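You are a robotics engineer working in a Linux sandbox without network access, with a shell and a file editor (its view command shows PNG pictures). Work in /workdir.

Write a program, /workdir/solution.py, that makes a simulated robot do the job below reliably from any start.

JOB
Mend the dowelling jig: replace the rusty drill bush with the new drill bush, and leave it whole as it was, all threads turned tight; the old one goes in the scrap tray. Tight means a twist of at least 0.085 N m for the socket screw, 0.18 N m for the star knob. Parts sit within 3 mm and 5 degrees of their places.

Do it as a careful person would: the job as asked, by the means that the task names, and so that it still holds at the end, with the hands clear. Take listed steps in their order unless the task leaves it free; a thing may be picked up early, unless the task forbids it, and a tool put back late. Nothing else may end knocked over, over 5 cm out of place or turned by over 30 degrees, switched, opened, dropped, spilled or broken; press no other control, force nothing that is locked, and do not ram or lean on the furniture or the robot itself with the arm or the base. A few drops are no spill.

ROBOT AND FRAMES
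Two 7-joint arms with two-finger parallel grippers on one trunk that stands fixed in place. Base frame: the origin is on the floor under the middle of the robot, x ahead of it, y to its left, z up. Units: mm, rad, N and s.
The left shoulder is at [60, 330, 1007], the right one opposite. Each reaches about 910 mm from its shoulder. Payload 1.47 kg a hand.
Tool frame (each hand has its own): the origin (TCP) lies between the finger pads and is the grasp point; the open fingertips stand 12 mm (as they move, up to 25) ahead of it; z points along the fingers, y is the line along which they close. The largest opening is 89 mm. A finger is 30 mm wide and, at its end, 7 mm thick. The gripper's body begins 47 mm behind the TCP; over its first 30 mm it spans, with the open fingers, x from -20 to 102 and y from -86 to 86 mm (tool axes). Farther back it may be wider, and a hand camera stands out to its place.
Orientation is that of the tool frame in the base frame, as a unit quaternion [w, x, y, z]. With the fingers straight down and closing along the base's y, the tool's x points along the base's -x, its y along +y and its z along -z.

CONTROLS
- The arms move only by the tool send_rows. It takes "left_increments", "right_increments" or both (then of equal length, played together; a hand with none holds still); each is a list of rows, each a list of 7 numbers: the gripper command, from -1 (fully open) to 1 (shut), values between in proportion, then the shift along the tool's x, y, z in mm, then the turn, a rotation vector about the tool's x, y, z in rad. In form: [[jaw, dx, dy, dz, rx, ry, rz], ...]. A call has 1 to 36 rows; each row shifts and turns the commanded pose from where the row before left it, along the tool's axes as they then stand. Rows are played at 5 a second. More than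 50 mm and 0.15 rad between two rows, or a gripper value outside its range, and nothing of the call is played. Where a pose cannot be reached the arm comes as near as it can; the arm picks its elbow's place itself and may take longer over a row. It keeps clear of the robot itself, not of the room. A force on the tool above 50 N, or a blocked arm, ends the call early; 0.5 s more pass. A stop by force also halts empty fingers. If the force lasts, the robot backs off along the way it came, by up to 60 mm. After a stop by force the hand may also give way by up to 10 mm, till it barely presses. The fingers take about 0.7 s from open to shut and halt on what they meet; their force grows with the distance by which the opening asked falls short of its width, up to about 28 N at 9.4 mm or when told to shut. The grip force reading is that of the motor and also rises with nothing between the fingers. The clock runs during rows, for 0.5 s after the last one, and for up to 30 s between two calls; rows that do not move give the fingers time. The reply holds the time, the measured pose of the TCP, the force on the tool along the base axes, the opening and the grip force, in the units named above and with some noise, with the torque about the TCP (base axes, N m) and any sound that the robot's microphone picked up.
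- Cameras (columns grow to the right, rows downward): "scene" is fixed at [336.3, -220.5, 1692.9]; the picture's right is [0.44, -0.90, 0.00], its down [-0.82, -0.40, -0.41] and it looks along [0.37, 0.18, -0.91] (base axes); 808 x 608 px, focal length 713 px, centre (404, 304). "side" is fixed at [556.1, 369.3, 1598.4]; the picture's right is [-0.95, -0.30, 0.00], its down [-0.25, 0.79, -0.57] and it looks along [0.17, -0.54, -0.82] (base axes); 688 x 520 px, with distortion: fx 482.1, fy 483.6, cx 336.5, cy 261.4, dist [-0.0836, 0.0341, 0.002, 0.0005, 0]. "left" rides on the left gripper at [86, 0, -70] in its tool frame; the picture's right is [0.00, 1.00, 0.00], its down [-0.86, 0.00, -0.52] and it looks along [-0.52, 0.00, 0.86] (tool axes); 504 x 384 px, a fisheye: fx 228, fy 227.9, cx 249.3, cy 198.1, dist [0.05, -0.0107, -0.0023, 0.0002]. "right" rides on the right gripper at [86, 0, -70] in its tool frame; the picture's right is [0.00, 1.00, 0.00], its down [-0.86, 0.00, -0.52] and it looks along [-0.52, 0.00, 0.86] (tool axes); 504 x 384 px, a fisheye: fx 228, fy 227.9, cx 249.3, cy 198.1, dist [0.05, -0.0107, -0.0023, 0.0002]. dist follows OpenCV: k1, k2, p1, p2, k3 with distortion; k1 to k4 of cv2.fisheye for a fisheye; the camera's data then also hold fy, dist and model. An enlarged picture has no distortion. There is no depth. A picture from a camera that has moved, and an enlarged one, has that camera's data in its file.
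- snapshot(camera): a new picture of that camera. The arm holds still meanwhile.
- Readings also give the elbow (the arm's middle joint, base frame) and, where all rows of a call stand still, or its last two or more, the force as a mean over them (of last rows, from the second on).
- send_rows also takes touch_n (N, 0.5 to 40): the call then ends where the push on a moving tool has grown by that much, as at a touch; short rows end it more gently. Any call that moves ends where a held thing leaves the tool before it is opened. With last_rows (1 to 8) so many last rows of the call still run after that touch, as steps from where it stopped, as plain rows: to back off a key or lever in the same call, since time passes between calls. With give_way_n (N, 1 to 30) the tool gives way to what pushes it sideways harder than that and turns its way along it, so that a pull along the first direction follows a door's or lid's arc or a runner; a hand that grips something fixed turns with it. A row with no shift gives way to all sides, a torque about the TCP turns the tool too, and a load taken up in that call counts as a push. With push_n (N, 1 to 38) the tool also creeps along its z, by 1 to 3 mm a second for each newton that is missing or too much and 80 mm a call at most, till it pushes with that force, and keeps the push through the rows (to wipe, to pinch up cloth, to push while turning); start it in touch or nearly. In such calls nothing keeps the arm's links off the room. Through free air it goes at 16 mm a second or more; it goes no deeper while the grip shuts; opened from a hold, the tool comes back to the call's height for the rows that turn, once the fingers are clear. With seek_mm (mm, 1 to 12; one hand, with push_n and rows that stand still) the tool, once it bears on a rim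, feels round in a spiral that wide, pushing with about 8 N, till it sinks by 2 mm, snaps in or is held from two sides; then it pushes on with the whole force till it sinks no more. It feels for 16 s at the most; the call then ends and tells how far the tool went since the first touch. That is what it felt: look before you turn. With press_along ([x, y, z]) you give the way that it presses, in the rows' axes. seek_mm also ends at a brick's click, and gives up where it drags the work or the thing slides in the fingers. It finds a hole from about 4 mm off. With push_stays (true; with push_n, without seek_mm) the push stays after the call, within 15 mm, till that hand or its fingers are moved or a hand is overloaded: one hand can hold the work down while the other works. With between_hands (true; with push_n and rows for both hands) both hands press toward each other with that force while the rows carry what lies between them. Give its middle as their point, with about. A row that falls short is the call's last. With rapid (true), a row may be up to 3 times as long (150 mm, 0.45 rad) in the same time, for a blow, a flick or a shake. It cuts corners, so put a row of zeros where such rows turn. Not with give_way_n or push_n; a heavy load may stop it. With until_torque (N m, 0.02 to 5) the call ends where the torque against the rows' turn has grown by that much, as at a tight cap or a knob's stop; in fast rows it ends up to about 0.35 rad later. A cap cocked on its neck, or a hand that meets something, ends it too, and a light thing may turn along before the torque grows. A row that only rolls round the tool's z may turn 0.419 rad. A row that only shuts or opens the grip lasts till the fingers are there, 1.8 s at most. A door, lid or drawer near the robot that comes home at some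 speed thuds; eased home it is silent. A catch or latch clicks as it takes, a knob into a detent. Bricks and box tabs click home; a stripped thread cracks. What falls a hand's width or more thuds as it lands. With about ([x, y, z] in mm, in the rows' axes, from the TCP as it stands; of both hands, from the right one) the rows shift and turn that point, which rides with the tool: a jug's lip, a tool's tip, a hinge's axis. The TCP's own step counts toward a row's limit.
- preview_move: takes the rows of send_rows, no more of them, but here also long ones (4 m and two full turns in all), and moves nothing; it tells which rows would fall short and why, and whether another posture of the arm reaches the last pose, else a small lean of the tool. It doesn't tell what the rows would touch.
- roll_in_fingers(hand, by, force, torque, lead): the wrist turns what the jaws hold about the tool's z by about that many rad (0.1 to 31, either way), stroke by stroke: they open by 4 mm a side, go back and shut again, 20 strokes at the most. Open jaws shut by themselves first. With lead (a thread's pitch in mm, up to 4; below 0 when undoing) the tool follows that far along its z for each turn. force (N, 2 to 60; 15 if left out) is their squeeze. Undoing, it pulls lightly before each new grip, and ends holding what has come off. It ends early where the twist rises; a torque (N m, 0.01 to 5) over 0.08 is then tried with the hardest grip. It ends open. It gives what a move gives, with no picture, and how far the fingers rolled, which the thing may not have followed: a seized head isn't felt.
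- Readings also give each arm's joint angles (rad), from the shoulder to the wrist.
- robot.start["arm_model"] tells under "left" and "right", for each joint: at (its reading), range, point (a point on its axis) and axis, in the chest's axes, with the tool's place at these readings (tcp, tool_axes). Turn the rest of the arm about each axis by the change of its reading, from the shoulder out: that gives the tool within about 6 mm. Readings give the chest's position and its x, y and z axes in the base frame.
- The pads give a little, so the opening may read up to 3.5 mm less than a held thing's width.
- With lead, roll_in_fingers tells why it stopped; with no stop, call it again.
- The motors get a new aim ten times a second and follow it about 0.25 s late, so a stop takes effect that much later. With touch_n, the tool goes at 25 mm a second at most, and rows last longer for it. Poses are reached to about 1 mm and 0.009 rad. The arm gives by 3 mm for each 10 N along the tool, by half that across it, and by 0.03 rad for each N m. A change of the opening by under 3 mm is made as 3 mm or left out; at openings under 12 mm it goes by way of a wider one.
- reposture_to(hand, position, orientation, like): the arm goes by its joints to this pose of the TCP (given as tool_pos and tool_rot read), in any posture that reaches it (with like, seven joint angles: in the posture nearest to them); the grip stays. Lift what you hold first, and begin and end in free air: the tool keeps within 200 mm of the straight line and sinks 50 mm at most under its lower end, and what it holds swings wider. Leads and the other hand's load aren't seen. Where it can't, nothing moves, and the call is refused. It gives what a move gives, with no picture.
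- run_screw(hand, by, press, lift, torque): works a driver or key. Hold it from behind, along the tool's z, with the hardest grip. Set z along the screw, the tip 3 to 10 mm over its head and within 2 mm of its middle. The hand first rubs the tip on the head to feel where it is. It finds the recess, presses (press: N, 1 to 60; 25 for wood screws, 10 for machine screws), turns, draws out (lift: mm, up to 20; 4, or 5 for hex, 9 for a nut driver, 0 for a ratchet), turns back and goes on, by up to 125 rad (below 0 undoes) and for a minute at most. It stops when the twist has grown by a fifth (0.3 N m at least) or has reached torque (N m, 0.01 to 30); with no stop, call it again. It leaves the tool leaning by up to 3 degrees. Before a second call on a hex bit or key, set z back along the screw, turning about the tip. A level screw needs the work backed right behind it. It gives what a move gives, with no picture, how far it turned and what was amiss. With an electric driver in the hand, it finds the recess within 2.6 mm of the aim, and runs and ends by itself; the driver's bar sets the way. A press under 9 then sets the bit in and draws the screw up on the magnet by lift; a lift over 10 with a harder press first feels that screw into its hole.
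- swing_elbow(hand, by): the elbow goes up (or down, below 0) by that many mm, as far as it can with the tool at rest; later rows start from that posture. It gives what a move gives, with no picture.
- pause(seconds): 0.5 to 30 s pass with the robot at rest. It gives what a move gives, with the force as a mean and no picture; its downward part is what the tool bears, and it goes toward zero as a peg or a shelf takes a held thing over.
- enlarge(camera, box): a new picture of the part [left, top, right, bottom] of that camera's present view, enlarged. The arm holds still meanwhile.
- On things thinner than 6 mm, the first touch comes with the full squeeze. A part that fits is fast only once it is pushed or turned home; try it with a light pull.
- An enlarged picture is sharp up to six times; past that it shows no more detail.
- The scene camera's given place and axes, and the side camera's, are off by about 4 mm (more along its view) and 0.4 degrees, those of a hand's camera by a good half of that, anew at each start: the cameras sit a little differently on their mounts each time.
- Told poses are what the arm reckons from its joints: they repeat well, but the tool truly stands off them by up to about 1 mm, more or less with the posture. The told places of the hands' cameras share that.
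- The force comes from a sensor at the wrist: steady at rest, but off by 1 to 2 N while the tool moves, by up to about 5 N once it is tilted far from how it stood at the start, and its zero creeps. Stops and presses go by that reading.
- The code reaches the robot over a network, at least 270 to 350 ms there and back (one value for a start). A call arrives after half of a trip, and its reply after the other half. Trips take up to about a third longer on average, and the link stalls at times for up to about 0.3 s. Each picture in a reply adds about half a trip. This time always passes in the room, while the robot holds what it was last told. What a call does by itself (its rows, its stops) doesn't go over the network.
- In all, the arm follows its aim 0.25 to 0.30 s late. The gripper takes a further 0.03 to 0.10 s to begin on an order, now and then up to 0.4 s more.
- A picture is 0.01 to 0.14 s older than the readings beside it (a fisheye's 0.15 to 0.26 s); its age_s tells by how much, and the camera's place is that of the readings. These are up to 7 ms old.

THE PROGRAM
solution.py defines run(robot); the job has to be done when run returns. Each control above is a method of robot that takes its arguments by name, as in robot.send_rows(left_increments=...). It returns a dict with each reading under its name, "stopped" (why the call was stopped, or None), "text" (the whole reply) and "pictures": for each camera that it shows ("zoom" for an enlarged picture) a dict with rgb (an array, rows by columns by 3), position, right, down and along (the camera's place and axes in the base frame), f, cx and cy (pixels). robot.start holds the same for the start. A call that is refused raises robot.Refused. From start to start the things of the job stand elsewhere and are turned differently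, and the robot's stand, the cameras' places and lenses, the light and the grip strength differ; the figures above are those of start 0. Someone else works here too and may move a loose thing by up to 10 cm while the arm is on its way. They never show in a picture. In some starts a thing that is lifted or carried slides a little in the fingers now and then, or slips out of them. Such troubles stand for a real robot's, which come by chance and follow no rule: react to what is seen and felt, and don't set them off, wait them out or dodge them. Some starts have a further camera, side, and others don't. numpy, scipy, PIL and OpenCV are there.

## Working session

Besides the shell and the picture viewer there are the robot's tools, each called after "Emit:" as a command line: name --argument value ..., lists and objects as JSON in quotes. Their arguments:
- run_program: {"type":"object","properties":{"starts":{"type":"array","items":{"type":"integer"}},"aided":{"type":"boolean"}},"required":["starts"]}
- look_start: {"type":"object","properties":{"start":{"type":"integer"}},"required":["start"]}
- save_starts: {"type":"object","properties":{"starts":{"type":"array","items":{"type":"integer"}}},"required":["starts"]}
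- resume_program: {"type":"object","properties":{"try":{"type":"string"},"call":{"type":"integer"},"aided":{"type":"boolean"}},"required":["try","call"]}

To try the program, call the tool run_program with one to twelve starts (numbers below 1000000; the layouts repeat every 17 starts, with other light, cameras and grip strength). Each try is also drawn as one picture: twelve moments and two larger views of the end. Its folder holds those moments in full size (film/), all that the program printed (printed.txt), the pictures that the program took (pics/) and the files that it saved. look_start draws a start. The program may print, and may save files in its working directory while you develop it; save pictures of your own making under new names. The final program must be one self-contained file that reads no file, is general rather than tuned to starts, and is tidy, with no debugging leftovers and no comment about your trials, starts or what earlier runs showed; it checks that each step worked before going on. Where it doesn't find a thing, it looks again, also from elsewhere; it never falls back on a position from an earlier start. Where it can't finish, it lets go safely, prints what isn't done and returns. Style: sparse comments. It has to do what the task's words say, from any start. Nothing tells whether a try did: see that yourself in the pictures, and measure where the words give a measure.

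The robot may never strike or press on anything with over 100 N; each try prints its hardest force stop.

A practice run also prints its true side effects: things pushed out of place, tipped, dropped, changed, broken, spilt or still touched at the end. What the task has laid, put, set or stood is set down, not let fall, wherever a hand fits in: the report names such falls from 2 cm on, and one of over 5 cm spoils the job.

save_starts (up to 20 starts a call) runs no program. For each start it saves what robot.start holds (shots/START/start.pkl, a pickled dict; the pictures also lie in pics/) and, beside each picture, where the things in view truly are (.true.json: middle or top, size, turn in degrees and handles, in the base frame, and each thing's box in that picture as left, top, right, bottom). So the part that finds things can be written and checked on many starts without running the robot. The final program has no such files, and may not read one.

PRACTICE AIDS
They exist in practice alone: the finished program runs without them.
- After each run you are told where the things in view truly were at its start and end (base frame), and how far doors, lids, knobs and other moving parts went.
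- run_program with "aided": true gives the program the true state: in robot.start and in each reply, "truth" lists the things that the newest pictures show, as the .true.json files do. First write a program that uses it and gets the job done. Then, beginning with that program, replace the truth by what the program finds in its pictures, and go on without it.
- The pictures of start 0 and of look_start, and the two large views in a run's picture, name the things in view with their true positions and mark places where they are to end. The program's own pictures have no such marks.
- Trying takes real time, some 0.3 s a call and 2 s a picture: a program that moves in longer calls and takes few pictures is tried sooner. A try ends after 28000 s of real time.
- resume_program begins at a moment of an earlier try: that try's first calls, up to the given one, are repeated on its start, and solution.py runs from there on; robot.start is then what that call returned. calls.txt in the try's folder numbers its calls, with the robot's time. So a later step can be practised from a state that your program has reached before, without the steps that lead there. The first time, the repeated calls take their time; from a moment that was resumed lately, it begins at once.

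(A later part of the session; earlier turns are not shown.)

View /workdir/m.png

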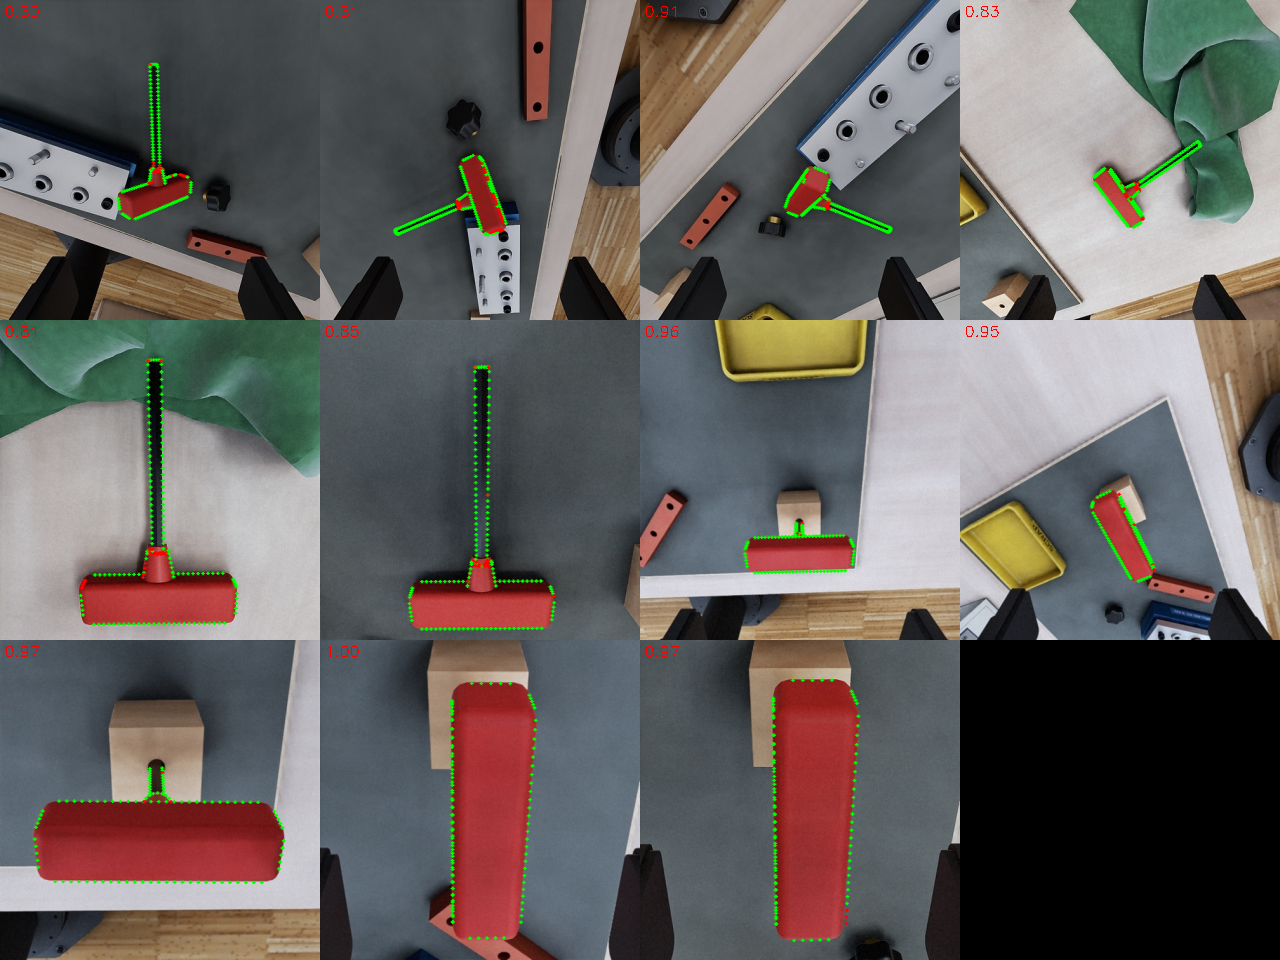

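```bash
cd /workdir; ls; wc -l src/*; cat build.sh; cat src/a_geometry.py src/b_vision.py
```

```text
__pycache__
build.sh
dev
dims.py
ed.py
fing.py
lay.py
lg.sh
lt.sh
m.png
m0.png
m1.png
m2.png
mends.pkl
mock.py
mont.py
ms.py
pics
res.py
runs
shots
show.py
solution.py
src
src_020
src_024
start0
t1.py
t10.py
t11.py
t12.py
t13.py
t14.py
t2.py
t3.py
t4.py
t5.py
t6.py
t7.py
t8.py
t9.py
vt.py
vv.py
  274 src/a_geometry.py
  184 src/b_vision.py
  150 src/c_world.py
  248 src/d_arm.py
  176 src/e_bench.py
  432 src/f_hands.py
  699 src/g_job.py
 2163 total
#!/bin/bash
# build.sh [dev [tweakfile]]
cd /workdir
cat src/[a-g]_*.py > solution.py
if [ "$1" = dev ]; then cat dev/hook.py >> solution.py; [ -n "$2" ] && cat "$2" >> solution.py; fi
python3 -m py_compile solution.py && wc -l solution.py
"""Mend the dowelling jig: swap its rusty drill bush for the new one. Units: mm, rad, N."""
from functools import lru_cache
from itertools import islice, product

import cv2
import numpy as np
from scipy.spatial import ConvexHull
from scipy.spatial.transform import Rotation

PI = np.pi
UP = np.array([0.0, 0.0, 1.0])


# ---------------------------------------------------------------- geometry

def frame(pos=(0, 0, 0), yaw=0.0, pitch=0.0, roll=0.0):
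    cy, sy, cp, sp, cr, sr = (f(a) for a in (yaw, pitch, roll) for f in (np.cos, np.sin))
    return np.array([[cy * cp, cy * sp * sr - sy * cr, cy * sp * cr + sy * sr, pos[0]],
                     [sy * cp, sy * sp * sr + cy * cr, sy * sp * cr - cy * sr, pos[1]],
                     [-sp, cp * sr, cp * cr, pos[2]], [0, 0, 0, 1]])


def axes(x, y, z, pos):
    T = np.eye(4)
    T[:3] = np.column_stack([x, y, z, pos])
    return T


def twist(shift, turn, about):
    """The motion that turns by a rotation vector about a point and then shifts."""
    T = np.eye(4)
    T[:3, :3] = Rotation.from_rotvec(turn).as_matrix()
    T[:3, 3] = np.add(about, shift) - T[:3, :3] @ about
    return T


def raised(T, height):
    return frame((0, 0, height)) @ T


def carry(T, X):
    return np.asarray(X, float) @ T[:3, :3].T + T[:3, 3]


def rotvec(T):
    return Rotation.from_matrix(T[:3, :3]).as_rotvec()


def yaw_of(T):
    return np.arctan2(T[1, 0], T[0, 0])


def tilt_of(T):
    return np.arccos(np.clip(T[2, 2], -1, 1))


def wrap(angle, period=2 * PI):
    return (angle + period / 2) % period - period / 2


def unit(v):
    return v / (np.linalg.norm(v, axis=-1, keepdims=True) + 1e-12)


def apart(A, B):
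    return np.linalg.norm(A[:3, 3] - B[:3, 3])


def grid(*ranges):
    return np.stack(np.meshgrid(*ranges, indexing='ij'), -1).reshape(-1, len(ranges))


def spread(low, high, step):
    return np.linspace(low, high, int(np.ceil((high - low) / step)) + 1)


inv, norm = np.linalg.inv, np.linalg.norm


# ---------------------------------------------------------------- shapes

class Shape:
    """Convex solids, points on their skin, and edge samples (point, tangent, rounding radius)."""

    def __init__(self, step=2.5):
        self.step, self.solids = step, []
        self.edges, self.skin = np.zeros((0, 7)), np.zeros((0, 3))

    def curve(self, points, tangents, radius=0.0):
        rows = np.column_stack([points, unit(tangents), np.full(len(points), radius)])
        self.edges = np.vstack([self.edges, rows])
        return self

    def line(self, a, b, radius=0.0):
        n = max(2, int(norm(np.subtract(b, a)) / self.step))
        along = np.tile(np.subtract(b, a, dtype=float), (n, 1))
        return self.curve(a + along * (np.arange(n)[:, None] + 0.5) / n, along, radius)

    def ring(self, r, z, at=(0, 0), lobes=0.0, radius=0.0):
        t = np.linspace(0, 2 * PI, 48 if lobes else int(10 + 2 * r), endpoint=False)
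        r = r + lobes * np.cos(6 * t)
        points = np.column_stack([at[0] + r * np.cos(t), at[1] + r * np.sin(t), 0 * t + z])
        return self.curve(points, np.roll(points, -1, 0) - np.roll(points, 1, 0), radius)

    def solid(self, corners):
        planes = np.unique(ConvexHull(corners).equations.round(3), axis=0)
        low, high = corners.min(0), corners.max(0)
        points = grid(*(spread(a, b, 2 * self.step) for a, b in zip(low, high)))
        depth = (points @ planes[:, :3].T + planes[:, 3]).max(1)
        self.skin = np.vstack([self.skin, corners, points[abs(depth) < 0.1]])
        self.solids.append((planes, corners, (low + high) / 2, norm(high - low) / 2))
        return self

    def box(self, length, width, z0, z1, at=(0, 0), radius=0.0):
        low = np.array([at[0] - length / 2, at[1] - width / 2, z0]) + radius
        high = np.array([at[0] + length / 2, at[1] + width / 2, z1]) - radius
        corners = grid(*zip(low, high))
        for i in range(8):
            for bit in (1, 2, 4):
                if not i & bit:
                    self.line(corners[i], corners[i | bit], radius)
        if radius:
            corners = (corners[:, None] + radius * unit(grid(*[(-1.0, 0.0, 1.0)] * 3))).reshape(-1, 3)
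        return self.solid(corners[ConvexHull(corners).vertices])

    def rod(self, r, z0, z1, at=(0, 0), chamfer=0.0):
        self.ring(r, z0 + chamfer, at).ring(r, z1 - chamfer, at)
        return self.line((*at, z0 + chamfer), (*at, z1 - chamfer), r).core(r, z0, z1, at)

    def core(self, r, z0, z1, at=(0, 0)):
        t, z = grid(np.arange(12) * PI / 6, spread(z0, z1, 2 * self.step)).T
        return self.solid(np.column_stack([at[0] + r * np.cos(t), at[1] + r * np.sin(t), z]))

    def add(self, other, T=np.eye(4), outlined=True):
        """Take in another shape at a pose; without outline it only hides and blocks."""
        if outlined:
            edges = other.edges
            self.curve(carry(T, edges[:, :3]), edges[:, 3:6] @ T[:3, :3].T, edges[:, 6])
            self.skin = np.vstack([self.skin, carry(T, other.skin)])
        back = inv(T)
        for planes, corners, mid, size in other.solids:
            self.solids.append((planes @ back, carry(T, corners), carry(T, mid), size))
        return self

    def hides(self, points, eye):
        hidden, rays = np.zeros(len(points), bool), eye - points
        ways = unit(rays)
        for planes, _, mid, size in self.solids:
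            to_mid = mid - points
            near = (to_mid ** 2).sum(1) - np.maximum((to_mid * ways).sum(1), 0) ** 2 < size ** 2
            near &= ~hidden
            if near.any():
                rate = rays[near] @ planes[:, :3].T + 1e-9
                t = -(points[near] @ planes[:, :3].T + planes[:, 3] + 0.15) / rate
                enter = np.where(rate < 0, t, 0).max(1)
                hidden[near] = np.maximum(enter, 0) < np.where(rate > 0, t, 1).min(1)
        return hidden

    def outline(self, T, eye, cover=None, most=None):
        """Base-frame points and tangents of the edges that an eye can see."""
        edges = self.edges
        if most and len(edges) > most:
            edges = edges[np.linspace(0, len(edges) - 1, most).astype(int)]
        local = carry(inv(T), eye)
        rounded = edges[:, 6] > 0
        side = unit(np.cross(edges[:, 3:6], local - edges[:, :3])) * edges[:, 6:]
        points = np.vstack([edges[:, :3] + side, (edges[:, :3] - side)[rounded]])
        tangents = np.vstack([edges[:, 3:6], edges[rounded, 3:6]])
        seen = ~self.hides(points, local)
        points, tangents = carry(T, points[seen]), tangents[seen] @ T[:3, :3].T
        seen = np.ones(len(points), bool) if cover is None else ~cover.hides(points, eye)
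        return points[seen], tangents[seen]


BUSH_SEATS = [(-32, -10), (0, -10), (32, -10)]
SCREW_SEATS = [(-57, -10), (57, -10)]
STUD, PINS = (0, 17), [(-40, 17), (40, 17)]
THREAD = 5.0        # a free screw stands this much over a tight one


def body_shape():
    shape = Shape().box(144, 56, 0, 30).rod(3, 30, 67, STUD, 0.8)
    for at in BUSH_SEATS:
        shape.ring(7.5, 30, at)
    return shape


def plate_shape():
    shape = Shape().box(136, 52, 0, 10)
    for at in PINS:
        shape.rod(3, 10, 19, at, 0.8)
    for at in BUSH_SEATS:
        shape.ring(7.7, 10, at)
    return shape


def bar_shape():
    shape = Shape().box(100, 18, 0, 16)
    for u, z in grid((-40, 0, 40), (0, 16)):
        shape.ring(3.7, z, (u, 0))
    return shape


def knob_shape():
    shape = Shape().rod(7, 0, 8).core(12.1, 8.5, 22)
    for turn in range(3):
        shape.add(Shape().box(28.5, 7, 9, 21.5), frame(yaw=turn * PI / 3), False)
    return shape.ring(13.85, 9, lobes=1.75).ring(12.5, 20.8, lobes=1.75, radius=1.2)


def bush_shape():
    shape = Shape(1.5).rod(7, 0.8, 20).rod(10, 20, 24).rod(7, 24, 39.2).core(6.2, 0, 40)
    return shape.ring(6.2, 40).ring(6.2, 0).ring(4.1, 39.9).ring(4.1, 0.1)


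def screw_shape():
    return Shape(1.5).rod(3, 0, 20).rod(5, 20, 26, chamfer=0.3)


def key_shape():
    return Shape().box(76, 20, 92, 112, radius=4).rod(2.7, 0, 92)


def key_tip_shape():
    shape, turns = Shape(2.0), np.arange(7) * PI / 3 + PI / 6
    corners = 2.89 * np.column_stack([np.cos(turns), np.sin(turns), 0 * turns])
    for corner in corners[1:]:
        shape.line(corner, corner + 26 * UP)
    shape.step = 0.3
    for a, b in zip(corners, corners[1:]):
        shape.line(a, b)
    shape.step = 2.0
    return shape.solid(np.vstack([corners, corners + 40 * UP]))


def block_shape():
    return Shape().box(36, 40, 0, 45).ring(3.5, 45)


def holder_shape():
    return Shape().box(30, 100, 0, 16)


def board_shape():
    return Shape(6.0).box(310, 640, -9, 0).box(40, 40, 0, 14, (80, 261))


def tray_shape():
    shape = Shape().box(76, 100, 0, 4)
    for side in (-1, 1):
        shape.box(3, 108, 0, 21, (side * 40.5, 0)).box(84, 3, 0, 21, (0, side * 53))
    shape.edges = shape.edges[:0]
    for side, (x, y, z, radius) in product((-1, 1), ((41.5, 53.8, 22, 1.5), (42.4, 54.7, 0, 0))):
        shape.line((side * x, -46, z), (side * x, 46, z), radius).line((-34, side * y, z), (34, side * y, z), radius)
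    return shape


def tip_ahead(width):
    return float(np.interp(width, [0, 14, 20, 30, 40, 52, 70, 89], [24.5, 25, 25, 24.7, 24, 22.4, 18.5, 12]))


@lru_cache(None)
def finger_shape(width, grow=0.0):
    shape, tip = Shape(2.0), tip_ahead(width) + grow
    for side in (-1, 1):
        for wide, thick, back in ((30, 7.3, 0), (16, 14.2, 8), (27, 17, 41), (18, 27, 44), (18, 40, 53)):
            shape.box(wide + 2 * grow, thick + 2 * grow, tip - 70, tip - back, (0, side * (width + thick) / 2))
    return shape


@lru_cache(None)
def hand_points(width):
    body = Shape(3.5).box(44, 172, -110, -45).box(84, 60, -110, -45, (62, 0))
    return np.vstack([finger_shape(width).skin, body.skin, Shape(8.0).core(58, -300, -110).skin])


# ---------------------------------------------------------------- seeing

FREE = np.eye(6)        # ways to move: shift x, y, z, then turn x, y, z
SHIFT, FLAT, LEVEL, STANDING = (FREE[:, ways] for ways in ([0, 1], [0, 1, 5], [0, 1, 2, 5], [0, 1, 3, 4, 5]))


def pixels_of(picture, points):
    """Where points show in a camera's whole, distorted picture."""
    x, y, z = ((points - picture['position']) @ picture[k] for k in ('right', 'down', 'along'))
    r, k = np.hypot(x, y) + 1e-9, picture.get('dist', [0] * 4)
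    if picture.get('model') == 'fisheye':
        t = np.arctan2(r, z)
        scale = t * np.polyval([*k[3::-1], 1], t * t) / r
    else:
        z = np.maximum(z, 1.0)
        scale = np.polyval([k[1], k[0], 1], np.minimum(r / z, 1.0) ** 2) / z
    return [picture['cx'], picture['cy']] + picture['f'] * np.column_stack([scale * x, scale * y])


def camera_pose(picture):
    T = axes(*(picture[k] for k in ('right', 'down', 'along', 'position')))
    T[:3, :3] = Rotation.from_matrix(T[:3, :3]).as_matrix()
    return T


class View:
    """An enlarged picture, its camera's pose and what hides parts of it."""

    def __init__(self, picture, pose, cover=None):
        self.rgb, self.pose, self.cover = picture['rgb'], pose, cover
        self.f, self.centre = picture['f'], np.array([picture['cx'], picture['cy']])
        self.size = np.array(self.rgb.shape[1::-1])
        self.tone = np.log(self.rgb.astype(np.float32) + 25)
        self._slopes, self._maps = {}, {}

    @property
    def eye(self):
        return self.pose[:3, 3]

    def project(self, points):
        local = (points - self.eye) @ self.pose[:3, :3]
        depth = np.maximum(local[..., 2:], 1.0)
        return self.centre + self.f * local[..., :2] / depth, depth[..., 0] / self.f

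    def inside(self, pixels):
        return ((pixels > 3) & (pixels < self.size - 4)).all(-1)

    def slopes(self, blur):
        blur = 2 ** (round(2 * np.log2(np.clip(blur, 1, 6))) / 2)
        if blur not in self._slopes:
            smooth = cv2.GaussianBlur(self.tone, (0, 0), blur) * blur / 8
            self._slopes[blur] = [cv2.Sobel(smooth, cv2.CV_32F, *d) for d in ((1, 0), (0, 1))]
        return self._slopes[blur]

    def samples(self, shape, T, most=None):
        """Visible edge points, their pixels and normals, and the mm that a pixel spans there."""
        points, tangents = shape.outline(T, self.eye, self.cover, most)
        pixels, scale = self.project(points)
        way = (self.project(points + 0.1 * tangents)[0] - pixels) * scale[:, None]
        keep = self.inside(pixels) & (norm(way, axis=1) > 0.02)
        return points[keep], pixels[keep], unit(way[keep]) @ [[0, 1], [-1, 0]], scale[keep]

    def offsets(self, shape, T, reach):
        """For each visible edge point: the way (base frame) and distance to the picture's edge."""
        points, pixels, normals, scale = self.samples(shape, T)
        if len(points) < 8:
            return points, points, scale * 0, scale * 0
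        steps = np.linspace(-1, 1, 21)
        span = np.maximum(reach / scale, 2.5)
        probe = (pixels[:, None] + (span[:, None] * steps)[..., None] * normals[:, None]).astype(np.float32)
        gx, gy = (cv2.remap(g, probe, None, cv2.INTER_LINEAR) for g in self.slopes(np.median(span) / 7))
        nx, ny = normals.T[:, :, None, None]
        power = norm(gx * nx + gy * ny, axis=2) - norm(gy * nx - gx * ny, axis=2)
        before, mid, after = power[:, :-2], power[:, 1:-1], power[:, 2:]
        merit = np.sqrt(np.maximum(mid, 0)) * np.exp(-1.2 * steps[1:-1] ** 2) * (mid >= np.maximum(before, after))
        row, best = np.arange(len(points)), merit.argmax(1)
        before, mid, after = before[row, best], mid[row, best], after[row, best]
        fine = np.clip((after - before) / (2 * (2 * mid - before - after) + 1e-9), -0.5, 0.5)
        distance = (steps[best + 1] + 0.1 * fine) * span * scale
        weight = np.clip((mid - 0.007) / 0.028, 0, 1) * (merit[row, best] > 0)
        ways = np.column_stack([normals, -((pixels - self.centre) * normals).sum(1) / self.f])
        return points, ways @ self.pose[:3, :3].T, distance, weight

    def score(self, shape, T):
        """The share of the visible outline that the picture bears out."""
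        slack = 0.35 + self.project(T[:3, 3])[1]
        points, _, distance, weight = self.offsets(shape, T, 2 * slack)
        return (np.sqrt(weight) * (abs(distance) < slack)).sum() / max(len(points), 25, len(shape.edges) / 5)

    def edge_maps(self, slack):
        """Edge strength in eight directions, widened by so many pixels."""
        slack = max(1, int(round(slack)))
        if slack not in self._maps:
            gx, gy = self.slopes(slack / 3)
            maps = []
            for t in np.arange(8) * PI / 8:
                c, s = np.cos(t), np.sin(t)
                power = norm(gx * c + gy * s, axis=2) - 2 * norm(gy * c - gx * s, axis=2)
                power = np.sqrt(np.clip((power - 0.01) / 0.08, 0, 1)).astype(np.float32)
                power = cv2.dilate(power, np.ones((2 * slack - 1,) * 2, np.uint8))
                maps.append(cv2.GaussianBlur(power, (0, 0), slack / 2))
            self._maps[slack] = np.pad(np.stack(maps)[:, 1:-1, 1:-1], ((0, 0), (1, 1), (1, 1)))
        return self._maps[slack]

    def sweep(self, shape, poses, radius, step):
        """Slide each pose over a level square; give (merit, best pose) for each, best first."""
        span = spread(-radius, radius, step)
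        shifts, found = grid(span, span, [0.0]), []
        maps = self.edge_maps(0.7 * step / self.project(poses[0][:3, 3])[1])
        for T in poses:
            points, _, normals, _ = self.samples(shape, T, 220)
            if len(points) < 12:
                continue
            bins = np.rint(np.arctan2(normals[:, 1], normals[:, 0]) * 8 / PI).astype(int) % 8
            pixels = np.clip(np.rint(self.project(points + shifts[:, None])[0]), 0, self.size - 1).astype(int)
            merit = maps[bins, pixels[..., 1], pixels[..., 0]].sum(1) / max(len(points), 25, min(len(shape.edges) / 5, 44))
            found.append((merit.max(), frame(shifts[merit.argmax()]) @ T))
        return sorted(found, key=lambda f: -f[0])

    def colour_share(self, shape, T, test):
        """The share of the shape's visible area that passes a colour test."""
        points = carry(T, shape.skin + 0.15 * (shape.skin.mean(0) - shape.skin))
        pixels = self.project(points)[0]
        keep = self.inside(pixels)
        if self.cover is not None:
            keep &= ~self.cover.hides(points, self.eye)
        if keep.sum() < 5:
            return 0.0
        u, v = pixels[keep].astype(int).T
        return test(*self.rgb[v, u].T.astype(float)).mean()


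def distinct(rated, shape, most):
    """The (rating, pose) pairs, best first, with only so many at one place."""
    kept, middle = [], shape.skin.mean(0)
    for rating, T in sorted(rated, key=lambda f: -f[0]):
        if sum(norm(carry(T, middle) - carry(F, middle)) < 18 for _, F in kept) < most:
            kept.append((rating, T))
    return kept


def robust(distance, weight, reach):
    return np.sqrt(weight) * np.clip(1 - (distance / reach) ** 2, 0, 1)


def fit(views, shape, T, ways=FLAT, reach=2.5, about=None, stiffness=0.3):
    """Move a shape in the given ways until its outline lies on the pictures' edges."""
    for span in np.geomspace(reach, 0.6, 6):
        centre = T[:3, 3] if about is None else carry(T, about)
        A, b = [np.diag([1, 1, 1, 20, 20, 20]) * stiffness], [np.zeros(6)]
        for view in views:
            points, normals, distance, weight = view.offsets(shape, T, span)
            w = robust(distance, weight, max(span, 2.5 * view.project(centre)[1]))
            A.append(np.hstack([normals, np.cross(points - centre, normals)]) * w[:, None])
            b.append(distance * w)
        step = ways @ np.linalg.lstsq(np.vstack(A) @ ways, np.concatenate(b), rcond=None)[0]
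        T = twist(step[:3], step[3:], centre) @ T
    return T


def calibrate(views, tools, shape, poses):
    """From one still shape, found in each of several hand pictures: its pose and the camera seat's error."""
    told = [inv(tool) @ view.pose for view, tool in zip(views, tools)]
    A = np.vstack([np.hstack([np.eye(2), -tool[:2, :2]]) for tool in tools])
    x, y, *shift = np.linalg.lstsq(A, np.concatenate([T[:2, 3] for T in poses]), rcond=None)[0]
    T = frame((x, y, np.mean([T[2, 3] for T in poses])), yaw_of(poses[0]))
    error = np.array([*shift, 0, 0, 0, 0])
    prior = np.diag([0.3, 0.3, 100, 300, 300, 300])
    for span in np.geomspace(2.0, 0.6, 7):
        A, b = [np.hstack([np.zeros((6, 4)), prior])], [-prior @ error]
        for view, tool, seat in zip(views, tools, told):
            view.pose = tool @ twist(error[:3], error[3:], seat[:3, 3]) @ seat
            points, normals, distance, weight = view.offsets(shape, T, span)
            w, R = robust(distance, weight, max(span, 1.0)), tool[:3, :3]
            thing = np.hstack([normals, np.cross(points - T[:3, 3], normals)]) @ LEVEL
            camera = np.hstack([normals @ R, np.cross(points - view.eye, normals) @ R])
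            A.append(np.hstack([thing, -camera]) * w[:, None])
            b.append(distance * w)
        step = np.linalg.lstsq(np.vstack(A), np.concatenate(b), rcond=None)[0]
        T = twist(step[:3], step[3] * UP, T[:3, 3]) @ T
        error += step[4:]
    return T, twist(error[:3], error[3:], told[0][:3, 3])
```

```bash
cd /workdir; cat src/c_world.py src/d_arm.py
```

```text
# ---------------------------------------------------------------- things

def is_blue(r, g, b):
    return (b > 1.5 * r + 8) & (b > 1.1 * g)


def is_red(r, g, b):
    return (r > 1.45 * g + 8) & (r > 1.45 * b)


def is_painted(r, g, b):
    return is_blue(r, g, b) | is_red(r, g, b)


def is_brown(r, g, b):
    return (r > 1.2 * g + 4) & (r > 1.3 * b + 4)


def is_yellow(r, g, b):
    return (g > 1.9 * b + 10) & (r > 0.9 * g) & (r < 1.35 * g)


class Grip:
    """Pads close on a part at a point; the hand's x axis takes one of the headings."""

    def __init__(self, point, width, depth, headings, gap=12, roll=0.0):
        self.point, self.width, self.depth = np.array(point, float), width, depth
        self.base = frame(point, roll=roll)
        self.headings, self.opening = headings, min(width + gap, 89)

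    def tool(self, heading, lean=0.0, depth=None, aside=0.0):
        """The tool's pose in the part's frame."""
        ahead = tip_ahead(self.width) - (self.depth if depth is None else depth)
        return self.base @ frame(yaw=heading, roll=PI) @ frame(pitch=lean) @ frame((aside, 0, -ahead))

    def spans(self, shape, tool):
        """Whether nothing wider than the grip comes between the pads."""
        x, y, z = carry(inv(tool), shape.skin).T
        return (abs(y[(abs(x) < 16) & (z < tip_ahead(self.width) + 1)]) < self.width / 2 + 1).all()


class Part:
    """A thing whose pose is kept in its parent's frame: another part, a hand, or none."""

    def __init__(self, name, shape, period=0.0, colour=None, grips=(), travel=0.0, rests=(0,), props=()):
        self.name, self.shape, self.period, self.colour, self.grips = name, shape, period, colour, grips
        self.travel = travel                                        # how far it slides into or out of its seat
        self.rests = [frame(roll=roll) for roll in rests]           # how it can lie on a level floor
        self.props = [frame(pitch=p, roll=r) for p, r in props]     # how it may lean on something
        self.middle = (shape.skin.min(0) + shape.skin.max(0)) / 2
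        self.parent, self.offset, self.seat = None, None, None
        self.lost = self.undone = False

    @property
    def pose(self):
        return self.offset if self.parent is None else self.parent.pose @ self.offset

    @pose.setter
    def pose(self, T):
        self.offset = T if self.parent is None else inv(self.parent.pose) @ T

    def attach(self, parent, T=None):
        T = self.pose if T is None else T
        self.parent = parent
        self.pose = T

    @property
    def seated(self):
        return self.seat is not None and self.parent is self.seat[0]

    def at_home(self, short=0.0):
        """Whether it lies straight in its seat, and no more than so much short of the bottom."""
        if not self.seated:
            return False
        off = inv(self.seat[1]) @ self.offset
        proud = (carry(off, self.shape.skin) - self.shape.skin)[:, 2].max()
        return proud < short + 4 and (self.period < 2 or abs(wrap(yaw_of(off), self.period)) < 0.2)

    def caught(self):
        """Whether it stands anywhere along the way into its seat."""
        if self.seat is None:
            return False
        off = inv(self.seat[0].pose @ self.seat[1]) @ self.pose
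        ends = carry(off, [(0, 0, 0), (0, 0, self.travel - off[2, 3])])
        return -4 < off[2, 3] < self.travel + 2 and tilt_of(off) < 0.35 and norm(ends[:, :2], axis=1).min() < 3.5

    def rides_on(self, other):
        return self is other or (isinstance(self.parent, Part) and self.parent.rides_on(other))

    def resting(self, rest, xy, yaw, floor):
        """The pose that lies in this rest on a level floor, its middle over xy."""
        T = frame(yaw=yaw) @ rest
        return frame((*(xy - carry(T, self.middle)[:2]), floor - carry(T, self.shape.skin)[:, 2].min())) @ T

    def postures(self, step, floors, bottom):
        """(rest, yaw, floor) for all the ways to lie on the floors, or to lean with one end on the bottom."""
        for rest, floor in [*product(self.rests, floors), *product(self.props, [bottom])]:
            period = self.period if abs(rest[2, 2]) > 0.999 else 2 * PI
            for yaw in spread(0, period, step)[:-1] if period else [0]:
                yield rest, yaw, floor


class Plate(Part):
    """Undone screws hang in the plate, or stand on whatever is under it."""
    screws = ()

    def attach(self, parent, T=None):
        super().attach(parent, T)
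        for screw in self.screws:
            if screw.seated and screw.undone:
                screw.offset = raised(screw.seat[1], THREAD if self.seated else 10 * (parent is None))


class Relief:
    """The height of whatever stands on the bench, in 1 mm cells."""
    CORNER, CELLS = np.array([300, -900]), (900, 1800)

    def __init__(self, shapes, bench):
        self.height, self.grown = np.full(self.CELLS, bench, np.float32), {}
        solids = [corners for shape in shapes for _, corners, _, _ in shape.solids]
        for corners in sorted(solids, key=lambda c: c[:, 2].max()):
            hull = cv2.convexHull(np.rint(16 * (corners[:, :2] - self.CORNER)[:, ::-1]).astype(np.int32))
            cv2.fillConvexPoly(self.height, hull, float(corners[:, 2].max()), cv2.LINE_8, 4)

    def cells(self, points):
        return tuple(np.clip(np.rint(points[..., :2] - self.CORNER), 0, np.subtract(self.CELLS, 1)).astype(int).T)

    def under(self, points, margin=0):
        if margin not in self.grown:
            disc = cv2.getStructuringElement(cv2.MORPH_ELLIPSE, (2 * margin + 1,) * 2)
            self.grown[margin] = cv2.dilate(self.height, disc)
        return self.grown[margin][self.cells(points)]

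    def clearance(self, points, T, margin):
        points = carry(T, points)
        return (points[:, 2] - self.under(points, margin)).min()

    def buried(self, points, floor):
        """The share of the points that lie within things higher than a floor."""
        under = self.under(points)
        return ((under > floor) & (points[:, 2] < under - 3)).mean()

    def room(self, floor):
        """For each cell, the signed distance to the nearest thing; the floor's own edge may come nearer."""
        free = self.height < floor + 2
        outside, inside, edge = (cv2.distanceTransform(cells.astype(np.uint8), cv2.DIST_L2, 5)
                                 for cells in (free, ~free, self.height > floor - 2))
        return np.minimum(outside - inside, np.where(edge > 6, edge + 14, edge - 7))


# ---------------------------------------------------------------- the arms

class Trouble(Exception):
    """A step did not work; it may be tried again."""


class Stuck(Trouble):
    """A part would not come out."""


class Link:
    """The robot, and its newest readings."""

    def __init__(self, robot):
        self.robot, self.readings = robot, robot.start

    def call(self, control, **arguments):
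        try:
            reply = getattr(self.robot, control)(**arguments)
        except self.robot.Refused as why:
            raise Trouble(f'{control} was refused: {why}')
        if 'left_tool_pos' in reply:
            self.readings = reply
        return reply

    def enlarge(self, camera, whole, points):
        """An enlarged picture that holds the points; whole is a plain picture with the camera's data."""
        pixels = pixels_of(whole, points)
        size = np.array(whole['rgb'].shape[1::-1])
        half = np.minimum(max(np.ptp(pixels, axis=0).max() / 2, size[0] / 20), size / 2)
        middle = np.clip((pixels.min(0) + pixels.max(0)) / 2, half, size - half)
        box = [int(v) for v in (*(middle - half), *(middle + half))]
        return self.call('enlarge', camera=camera, box=box)['pictures']['zoom']


class Arm:
    WRIST, CRANK, LENGTH = 247, 76, 648     # TCP to wrist, the wrist's offset, wrist to shoulder at most
    ROLL = 2.8                              # usable travel of the last joint, either way

    def __init__(self, link, name):
        self.link, self.name, self.side = link, name, 1 if name == 'right' else -1
        start = link.readings
        self.shoulder = np.add(start['chest position'], start['arm_model'][name]['point'][0])
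        self.whole = start['pictures'][name]
        self.sag, self.mend, self.sighted = 0.0, np.eye(4), False
        self.sightings, self.steady = [], (None, None)
        self.mount, self.bias = inv(self.told) @ camera_pose(self.whole), np.zeros(3)
        self.jaw = 1 - 2 * self.width / 89
        self.held = self.held_grip = self.held_width = None
        self.idle = self.force

    def read(self, what):
        return self.link.readings[f'{self.name}_{what}']

    @property
    def told(self):
        T = frame(self.read('tool_pos'))
        T[:3, :3] = Rotation.from_quat(np.roll(self.read('tool_rot'), -1)).as_matrix()
        return T

    @property
    def pose(self):
        """The tool's pose; a picture tells it more finely than a reading does."""
        readings, T = self.steady
        return raised(T if readings is self.link.readings else self.told, self.sag)

    @property
    def width(self):
        return self.read('gripper_width')

    @property
    def force(self):
        return np.array(self.link.readings.get(f'{self.name}_mean force', self.read('wrist_force')))

    @property
    def torque(self):
        return np.array(self.read('torque'))

    @property
    def turn(self):
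        return self.roll(self.pose)

    def outward(self, pos, z):
        way = (pos - self.WRIST * z - self.shoulder) * [1, 1, 0]
        return unit(way - (way @ z) * z)

    def spare(self, T):
        """How much farther the arm could stretch at a pose."""
        pos, z = T[:3, 3], T[:3, 2]
        return self.LENGTH - norm(pos - self.WRIST * z - self.CRANK * self.outward(pos, z) - self.shoulder)

    def strain(self, T):
        return 0.05 * max(40 - self.spare(T), 0)

    def roll(self, T):
        """The turn of the hand from camera outward: about what the last joint has to give."""
        out = self.outward(T[:3, 3], T[:3, 2])
        return np.arctan2(-out @ T[:3, 1], out @ T[:3, 0])

    def posed(self, pos, roll=0.0, z=-UP):
        out = self.outward(np.asarray(pos, float), z)
        return axes(out, np.cross(z, out), z, pos) @ frame(yaw=roll)

    def reaches(self, T, rise=0.0):
        return abs(self.roll(T)) < 2.6 and 10 < min(self.spare(T), self.spare(raised(T, rise))) < 290

    def between(self, start, goal, step, turn):
        """Poses from start to goal; the hand rolls the way that the last joint can go."""
        first, last = self.roll(start), self.roll(goal)
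        if abs(first) > 2:
            joint = self.side * self.read('joint angles')[6]
            first = joint + wrap(first - joint)
        if abs(last) > 2.7:
            last = first + wrap(last - first)
        swing = abs(last - first) + 1.1 * norm(goal[:3, 2] - start[:3, 2]) + apart(start, goal) / 450
        n = int(max(apart(start, goal) / step, swing / turn)) + 1
        mixed = (start + (goal - start) * i / n for i in range(1, n + 1))
        return [self.posed(T[:3, 3], first + (last - first) * (i + 1) / n, unit(T[:3, 2]))
                for i, T in enumerate(mixed)]

    def rows_through(self, poses, start=None):
        rows, here = [], self.pose if start is None else start
        for T in poses:
            step = inv(here) @ T
            n = int(max(norm(step[:3, 3]) / 48, norm(rotvec(step)) / 0.148)) + 1
            part = twist([0, 0, 0], rotvec(step) / n, np.zeros(3))[:3, :3]
            shift = step[:3, 3] / n
            for _ in range(n):
                rows.append([self.jaw, *shift, *rotvec(step) / n])
                shift = part.T @ shift
            here = T
        return rows

    def rest_rows(self, n=1):
        return [[self.jaw, 0, 0, 0, 0, 0, 0]] * n

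    def shift_rows(self, shift, n=1):
        return [[self.jaw, *(self.pose[:3, :3].T @ shift / n), 0, 0, 0]] * n

    def roll_rows(self, angle, about, ahead=0.0, most=0.4, axis=UP):
        """Rows that roll the hand about an axis through a point of the tool."""
        n = int(max(abs(angle) / most, np.hypot(angle * norm(np.cross(about, axis)), ahead) / 1.85)) + 1
        turn = axis * angle / n
        return [[self.jaw, *twist(axis * ahead / n, turn, about)[:3, 3], *turn]] * n

    def send(self, rows, **options):
        """Play rows; gives why they were stopped, if they were."""
        stopped = None
        for i in range(0, len(rows), 36):
            options[f'{self.name}_increments'] = np.array(rows[i:i + 36], float).tolist()
            stopped = self.link.call('send_rows', **options)['stopped']
            if stopped:
                break
        self.check_hold(stopped)
        return stopped

    def check_hold(self, stopped):
        part = self.held
        if part and ('left the tool' in (stopped or '') or self.width < self.held_width - 4):
            self.forget()
            part.lost = True
            raise Trouble(f'the {part.name} left the fingers')

    def arrive(self, stopped, goal):
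        if stopped or apart(self.pose, goal) > 8 or norm(rotvec(inv(self.pose) @ goal)) > 0.06:
            raise Trouble(f'the {self.name} arm did not get there ({stopped})')

    def follow(self, poses):
        self.arrive(self.send(self.rows_through(poses)), poses[-1])

    def move(self, goal, step=30.0):
        self.follow(self.between(self.pose, goal, step, 0.14))

    def feel(self, goal, step=2.0, force=4.0):
        """Go to a near pose until something is touched; gives the distance that was left."""
        self.send(self.rows_through(self.between(self.pose, goal, step, 0.05)), touch_n=force)
        return self.pose[2, 3] - goal[2, 3]

    def settle(self, goal, point=(0, 0, 0), within=0.5):
        """Correct the pose until a point of the tool stands where the goal has it."""
        for _ in range(3):
            if within < 0.6 and self.steady[0] is not self.link.readings:
                self.picture(carry(self.pose, [point]))
            miss = carry(goal, point) - carry(self.pose, point)
            turn = rotvec(goal @ inv(self.pose))
            if norm(miss[:2]) < within and abs(miss[2]) < 1 and norm(turn) < 0.012:
                return
            miss -= 0.2 * unit(miss)
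            self.follow([twist(miss, turn * (norm(turn) > 0.008), carry(self.pose, point)) @ self.pose])

    def press(self, force=1):
        """Come to push with a force, which then stays."""
        self.send(self.rest_rows(5), push_n=force)

    def set_jaw(self, width):
        self.jaw = float(np.clip(1 - 2 * width / 89, -1, 1))

    def shut(self, part, grip):
        self.jaw = 1.0
        self.send(self.rest_rows())
        if not -3.5 < self.width - grip.width < 4.5:
            raise Trouble(f'the fingers closed to {self.width} mm on the {part.name}')

    def hold(self, part, grip):
        """Take the part to be in the fingers, which have centred it."""
        self.held, self.held_grip, self.held_width = part, grip, self.width
        part.attach(self)
        part.offset = frame((0, -carry(part.offset, grip.point)[1], 0)) @ part.offset

    def forget(self, parent=None):
        if self.held:
            self.held.attach(parent)
        self.held = None

    def release(self, opening, parent=None):
        self.forget(parent)
        self.set_jaw(opening)
        self.send(self.rest_rows())

    def unfold(self, goal):
        """Go to a pose in free air, in the posture with the elbow straight up."""
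        way = goal[:3, 3] - self.shoulder
        like = [self.side * np.arctan2(way[1], way[0]), 0.4, 0, 1.5, 0, 1.2, self.side * self.roll(goal)]
        self.link.call('reposture_to', hand=self.name, position=(goal[:3, 3] - self.sag * UP).tolist(),
                       orientation=np.roll(Rotation.from_matrix(goal[:3, :3]).as_quat(), 1).tolist(),
                       like=[float(q) for q in like])

    def learn_mount(self):
        """Split the camera's told poses into a mount that rides on the tool and a bias that does not."""
        tools, lenses = np.swapaxes(self.sightings, 0, 1)
        A = np.vstack([np.hstack([T[:3, :3], np.eye(3)[:, :2]]) for T in tools])
        *at, dx, dy = np.linalg.lstsq(A, (lenses - tools)[:, :3, 3].ravel(), rcond=None)[0]
        turn = Rotation.from_matrix((inv(tools) @ lenses)[:, :3, :3]).mean().as_rotvec()
        self.mount, self.bias, self.sighted = twist(at, turn, np.zeros(3)), np.array([dx, dy, 0]), True

    def picture(self, points):
        """An enlarged picture from the hand's camera that holds the points."""
        lens = self.pose @ self.mend @ self.mount
        whole = dict(self.whole, **dict(zip(('right', 'down', 'along', 'position'), lens[:3].T)))
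        picture = self.link.enlarge(self.name, whole, points)
        self.sightings.append((self.told, camera_pose(picture)))
        if self.sighted:
            self.learn_mount()
        self.steady = self.link.readings, frame(-self.bias) @ camera_pose(picture) @ inv(self.mount)
        fingers = Shape().add(finger_shape(round(self.width), 0.7), self.pose, False)
        return View(picture, self.pose @ self.mend @ self.mount, fingers)
```

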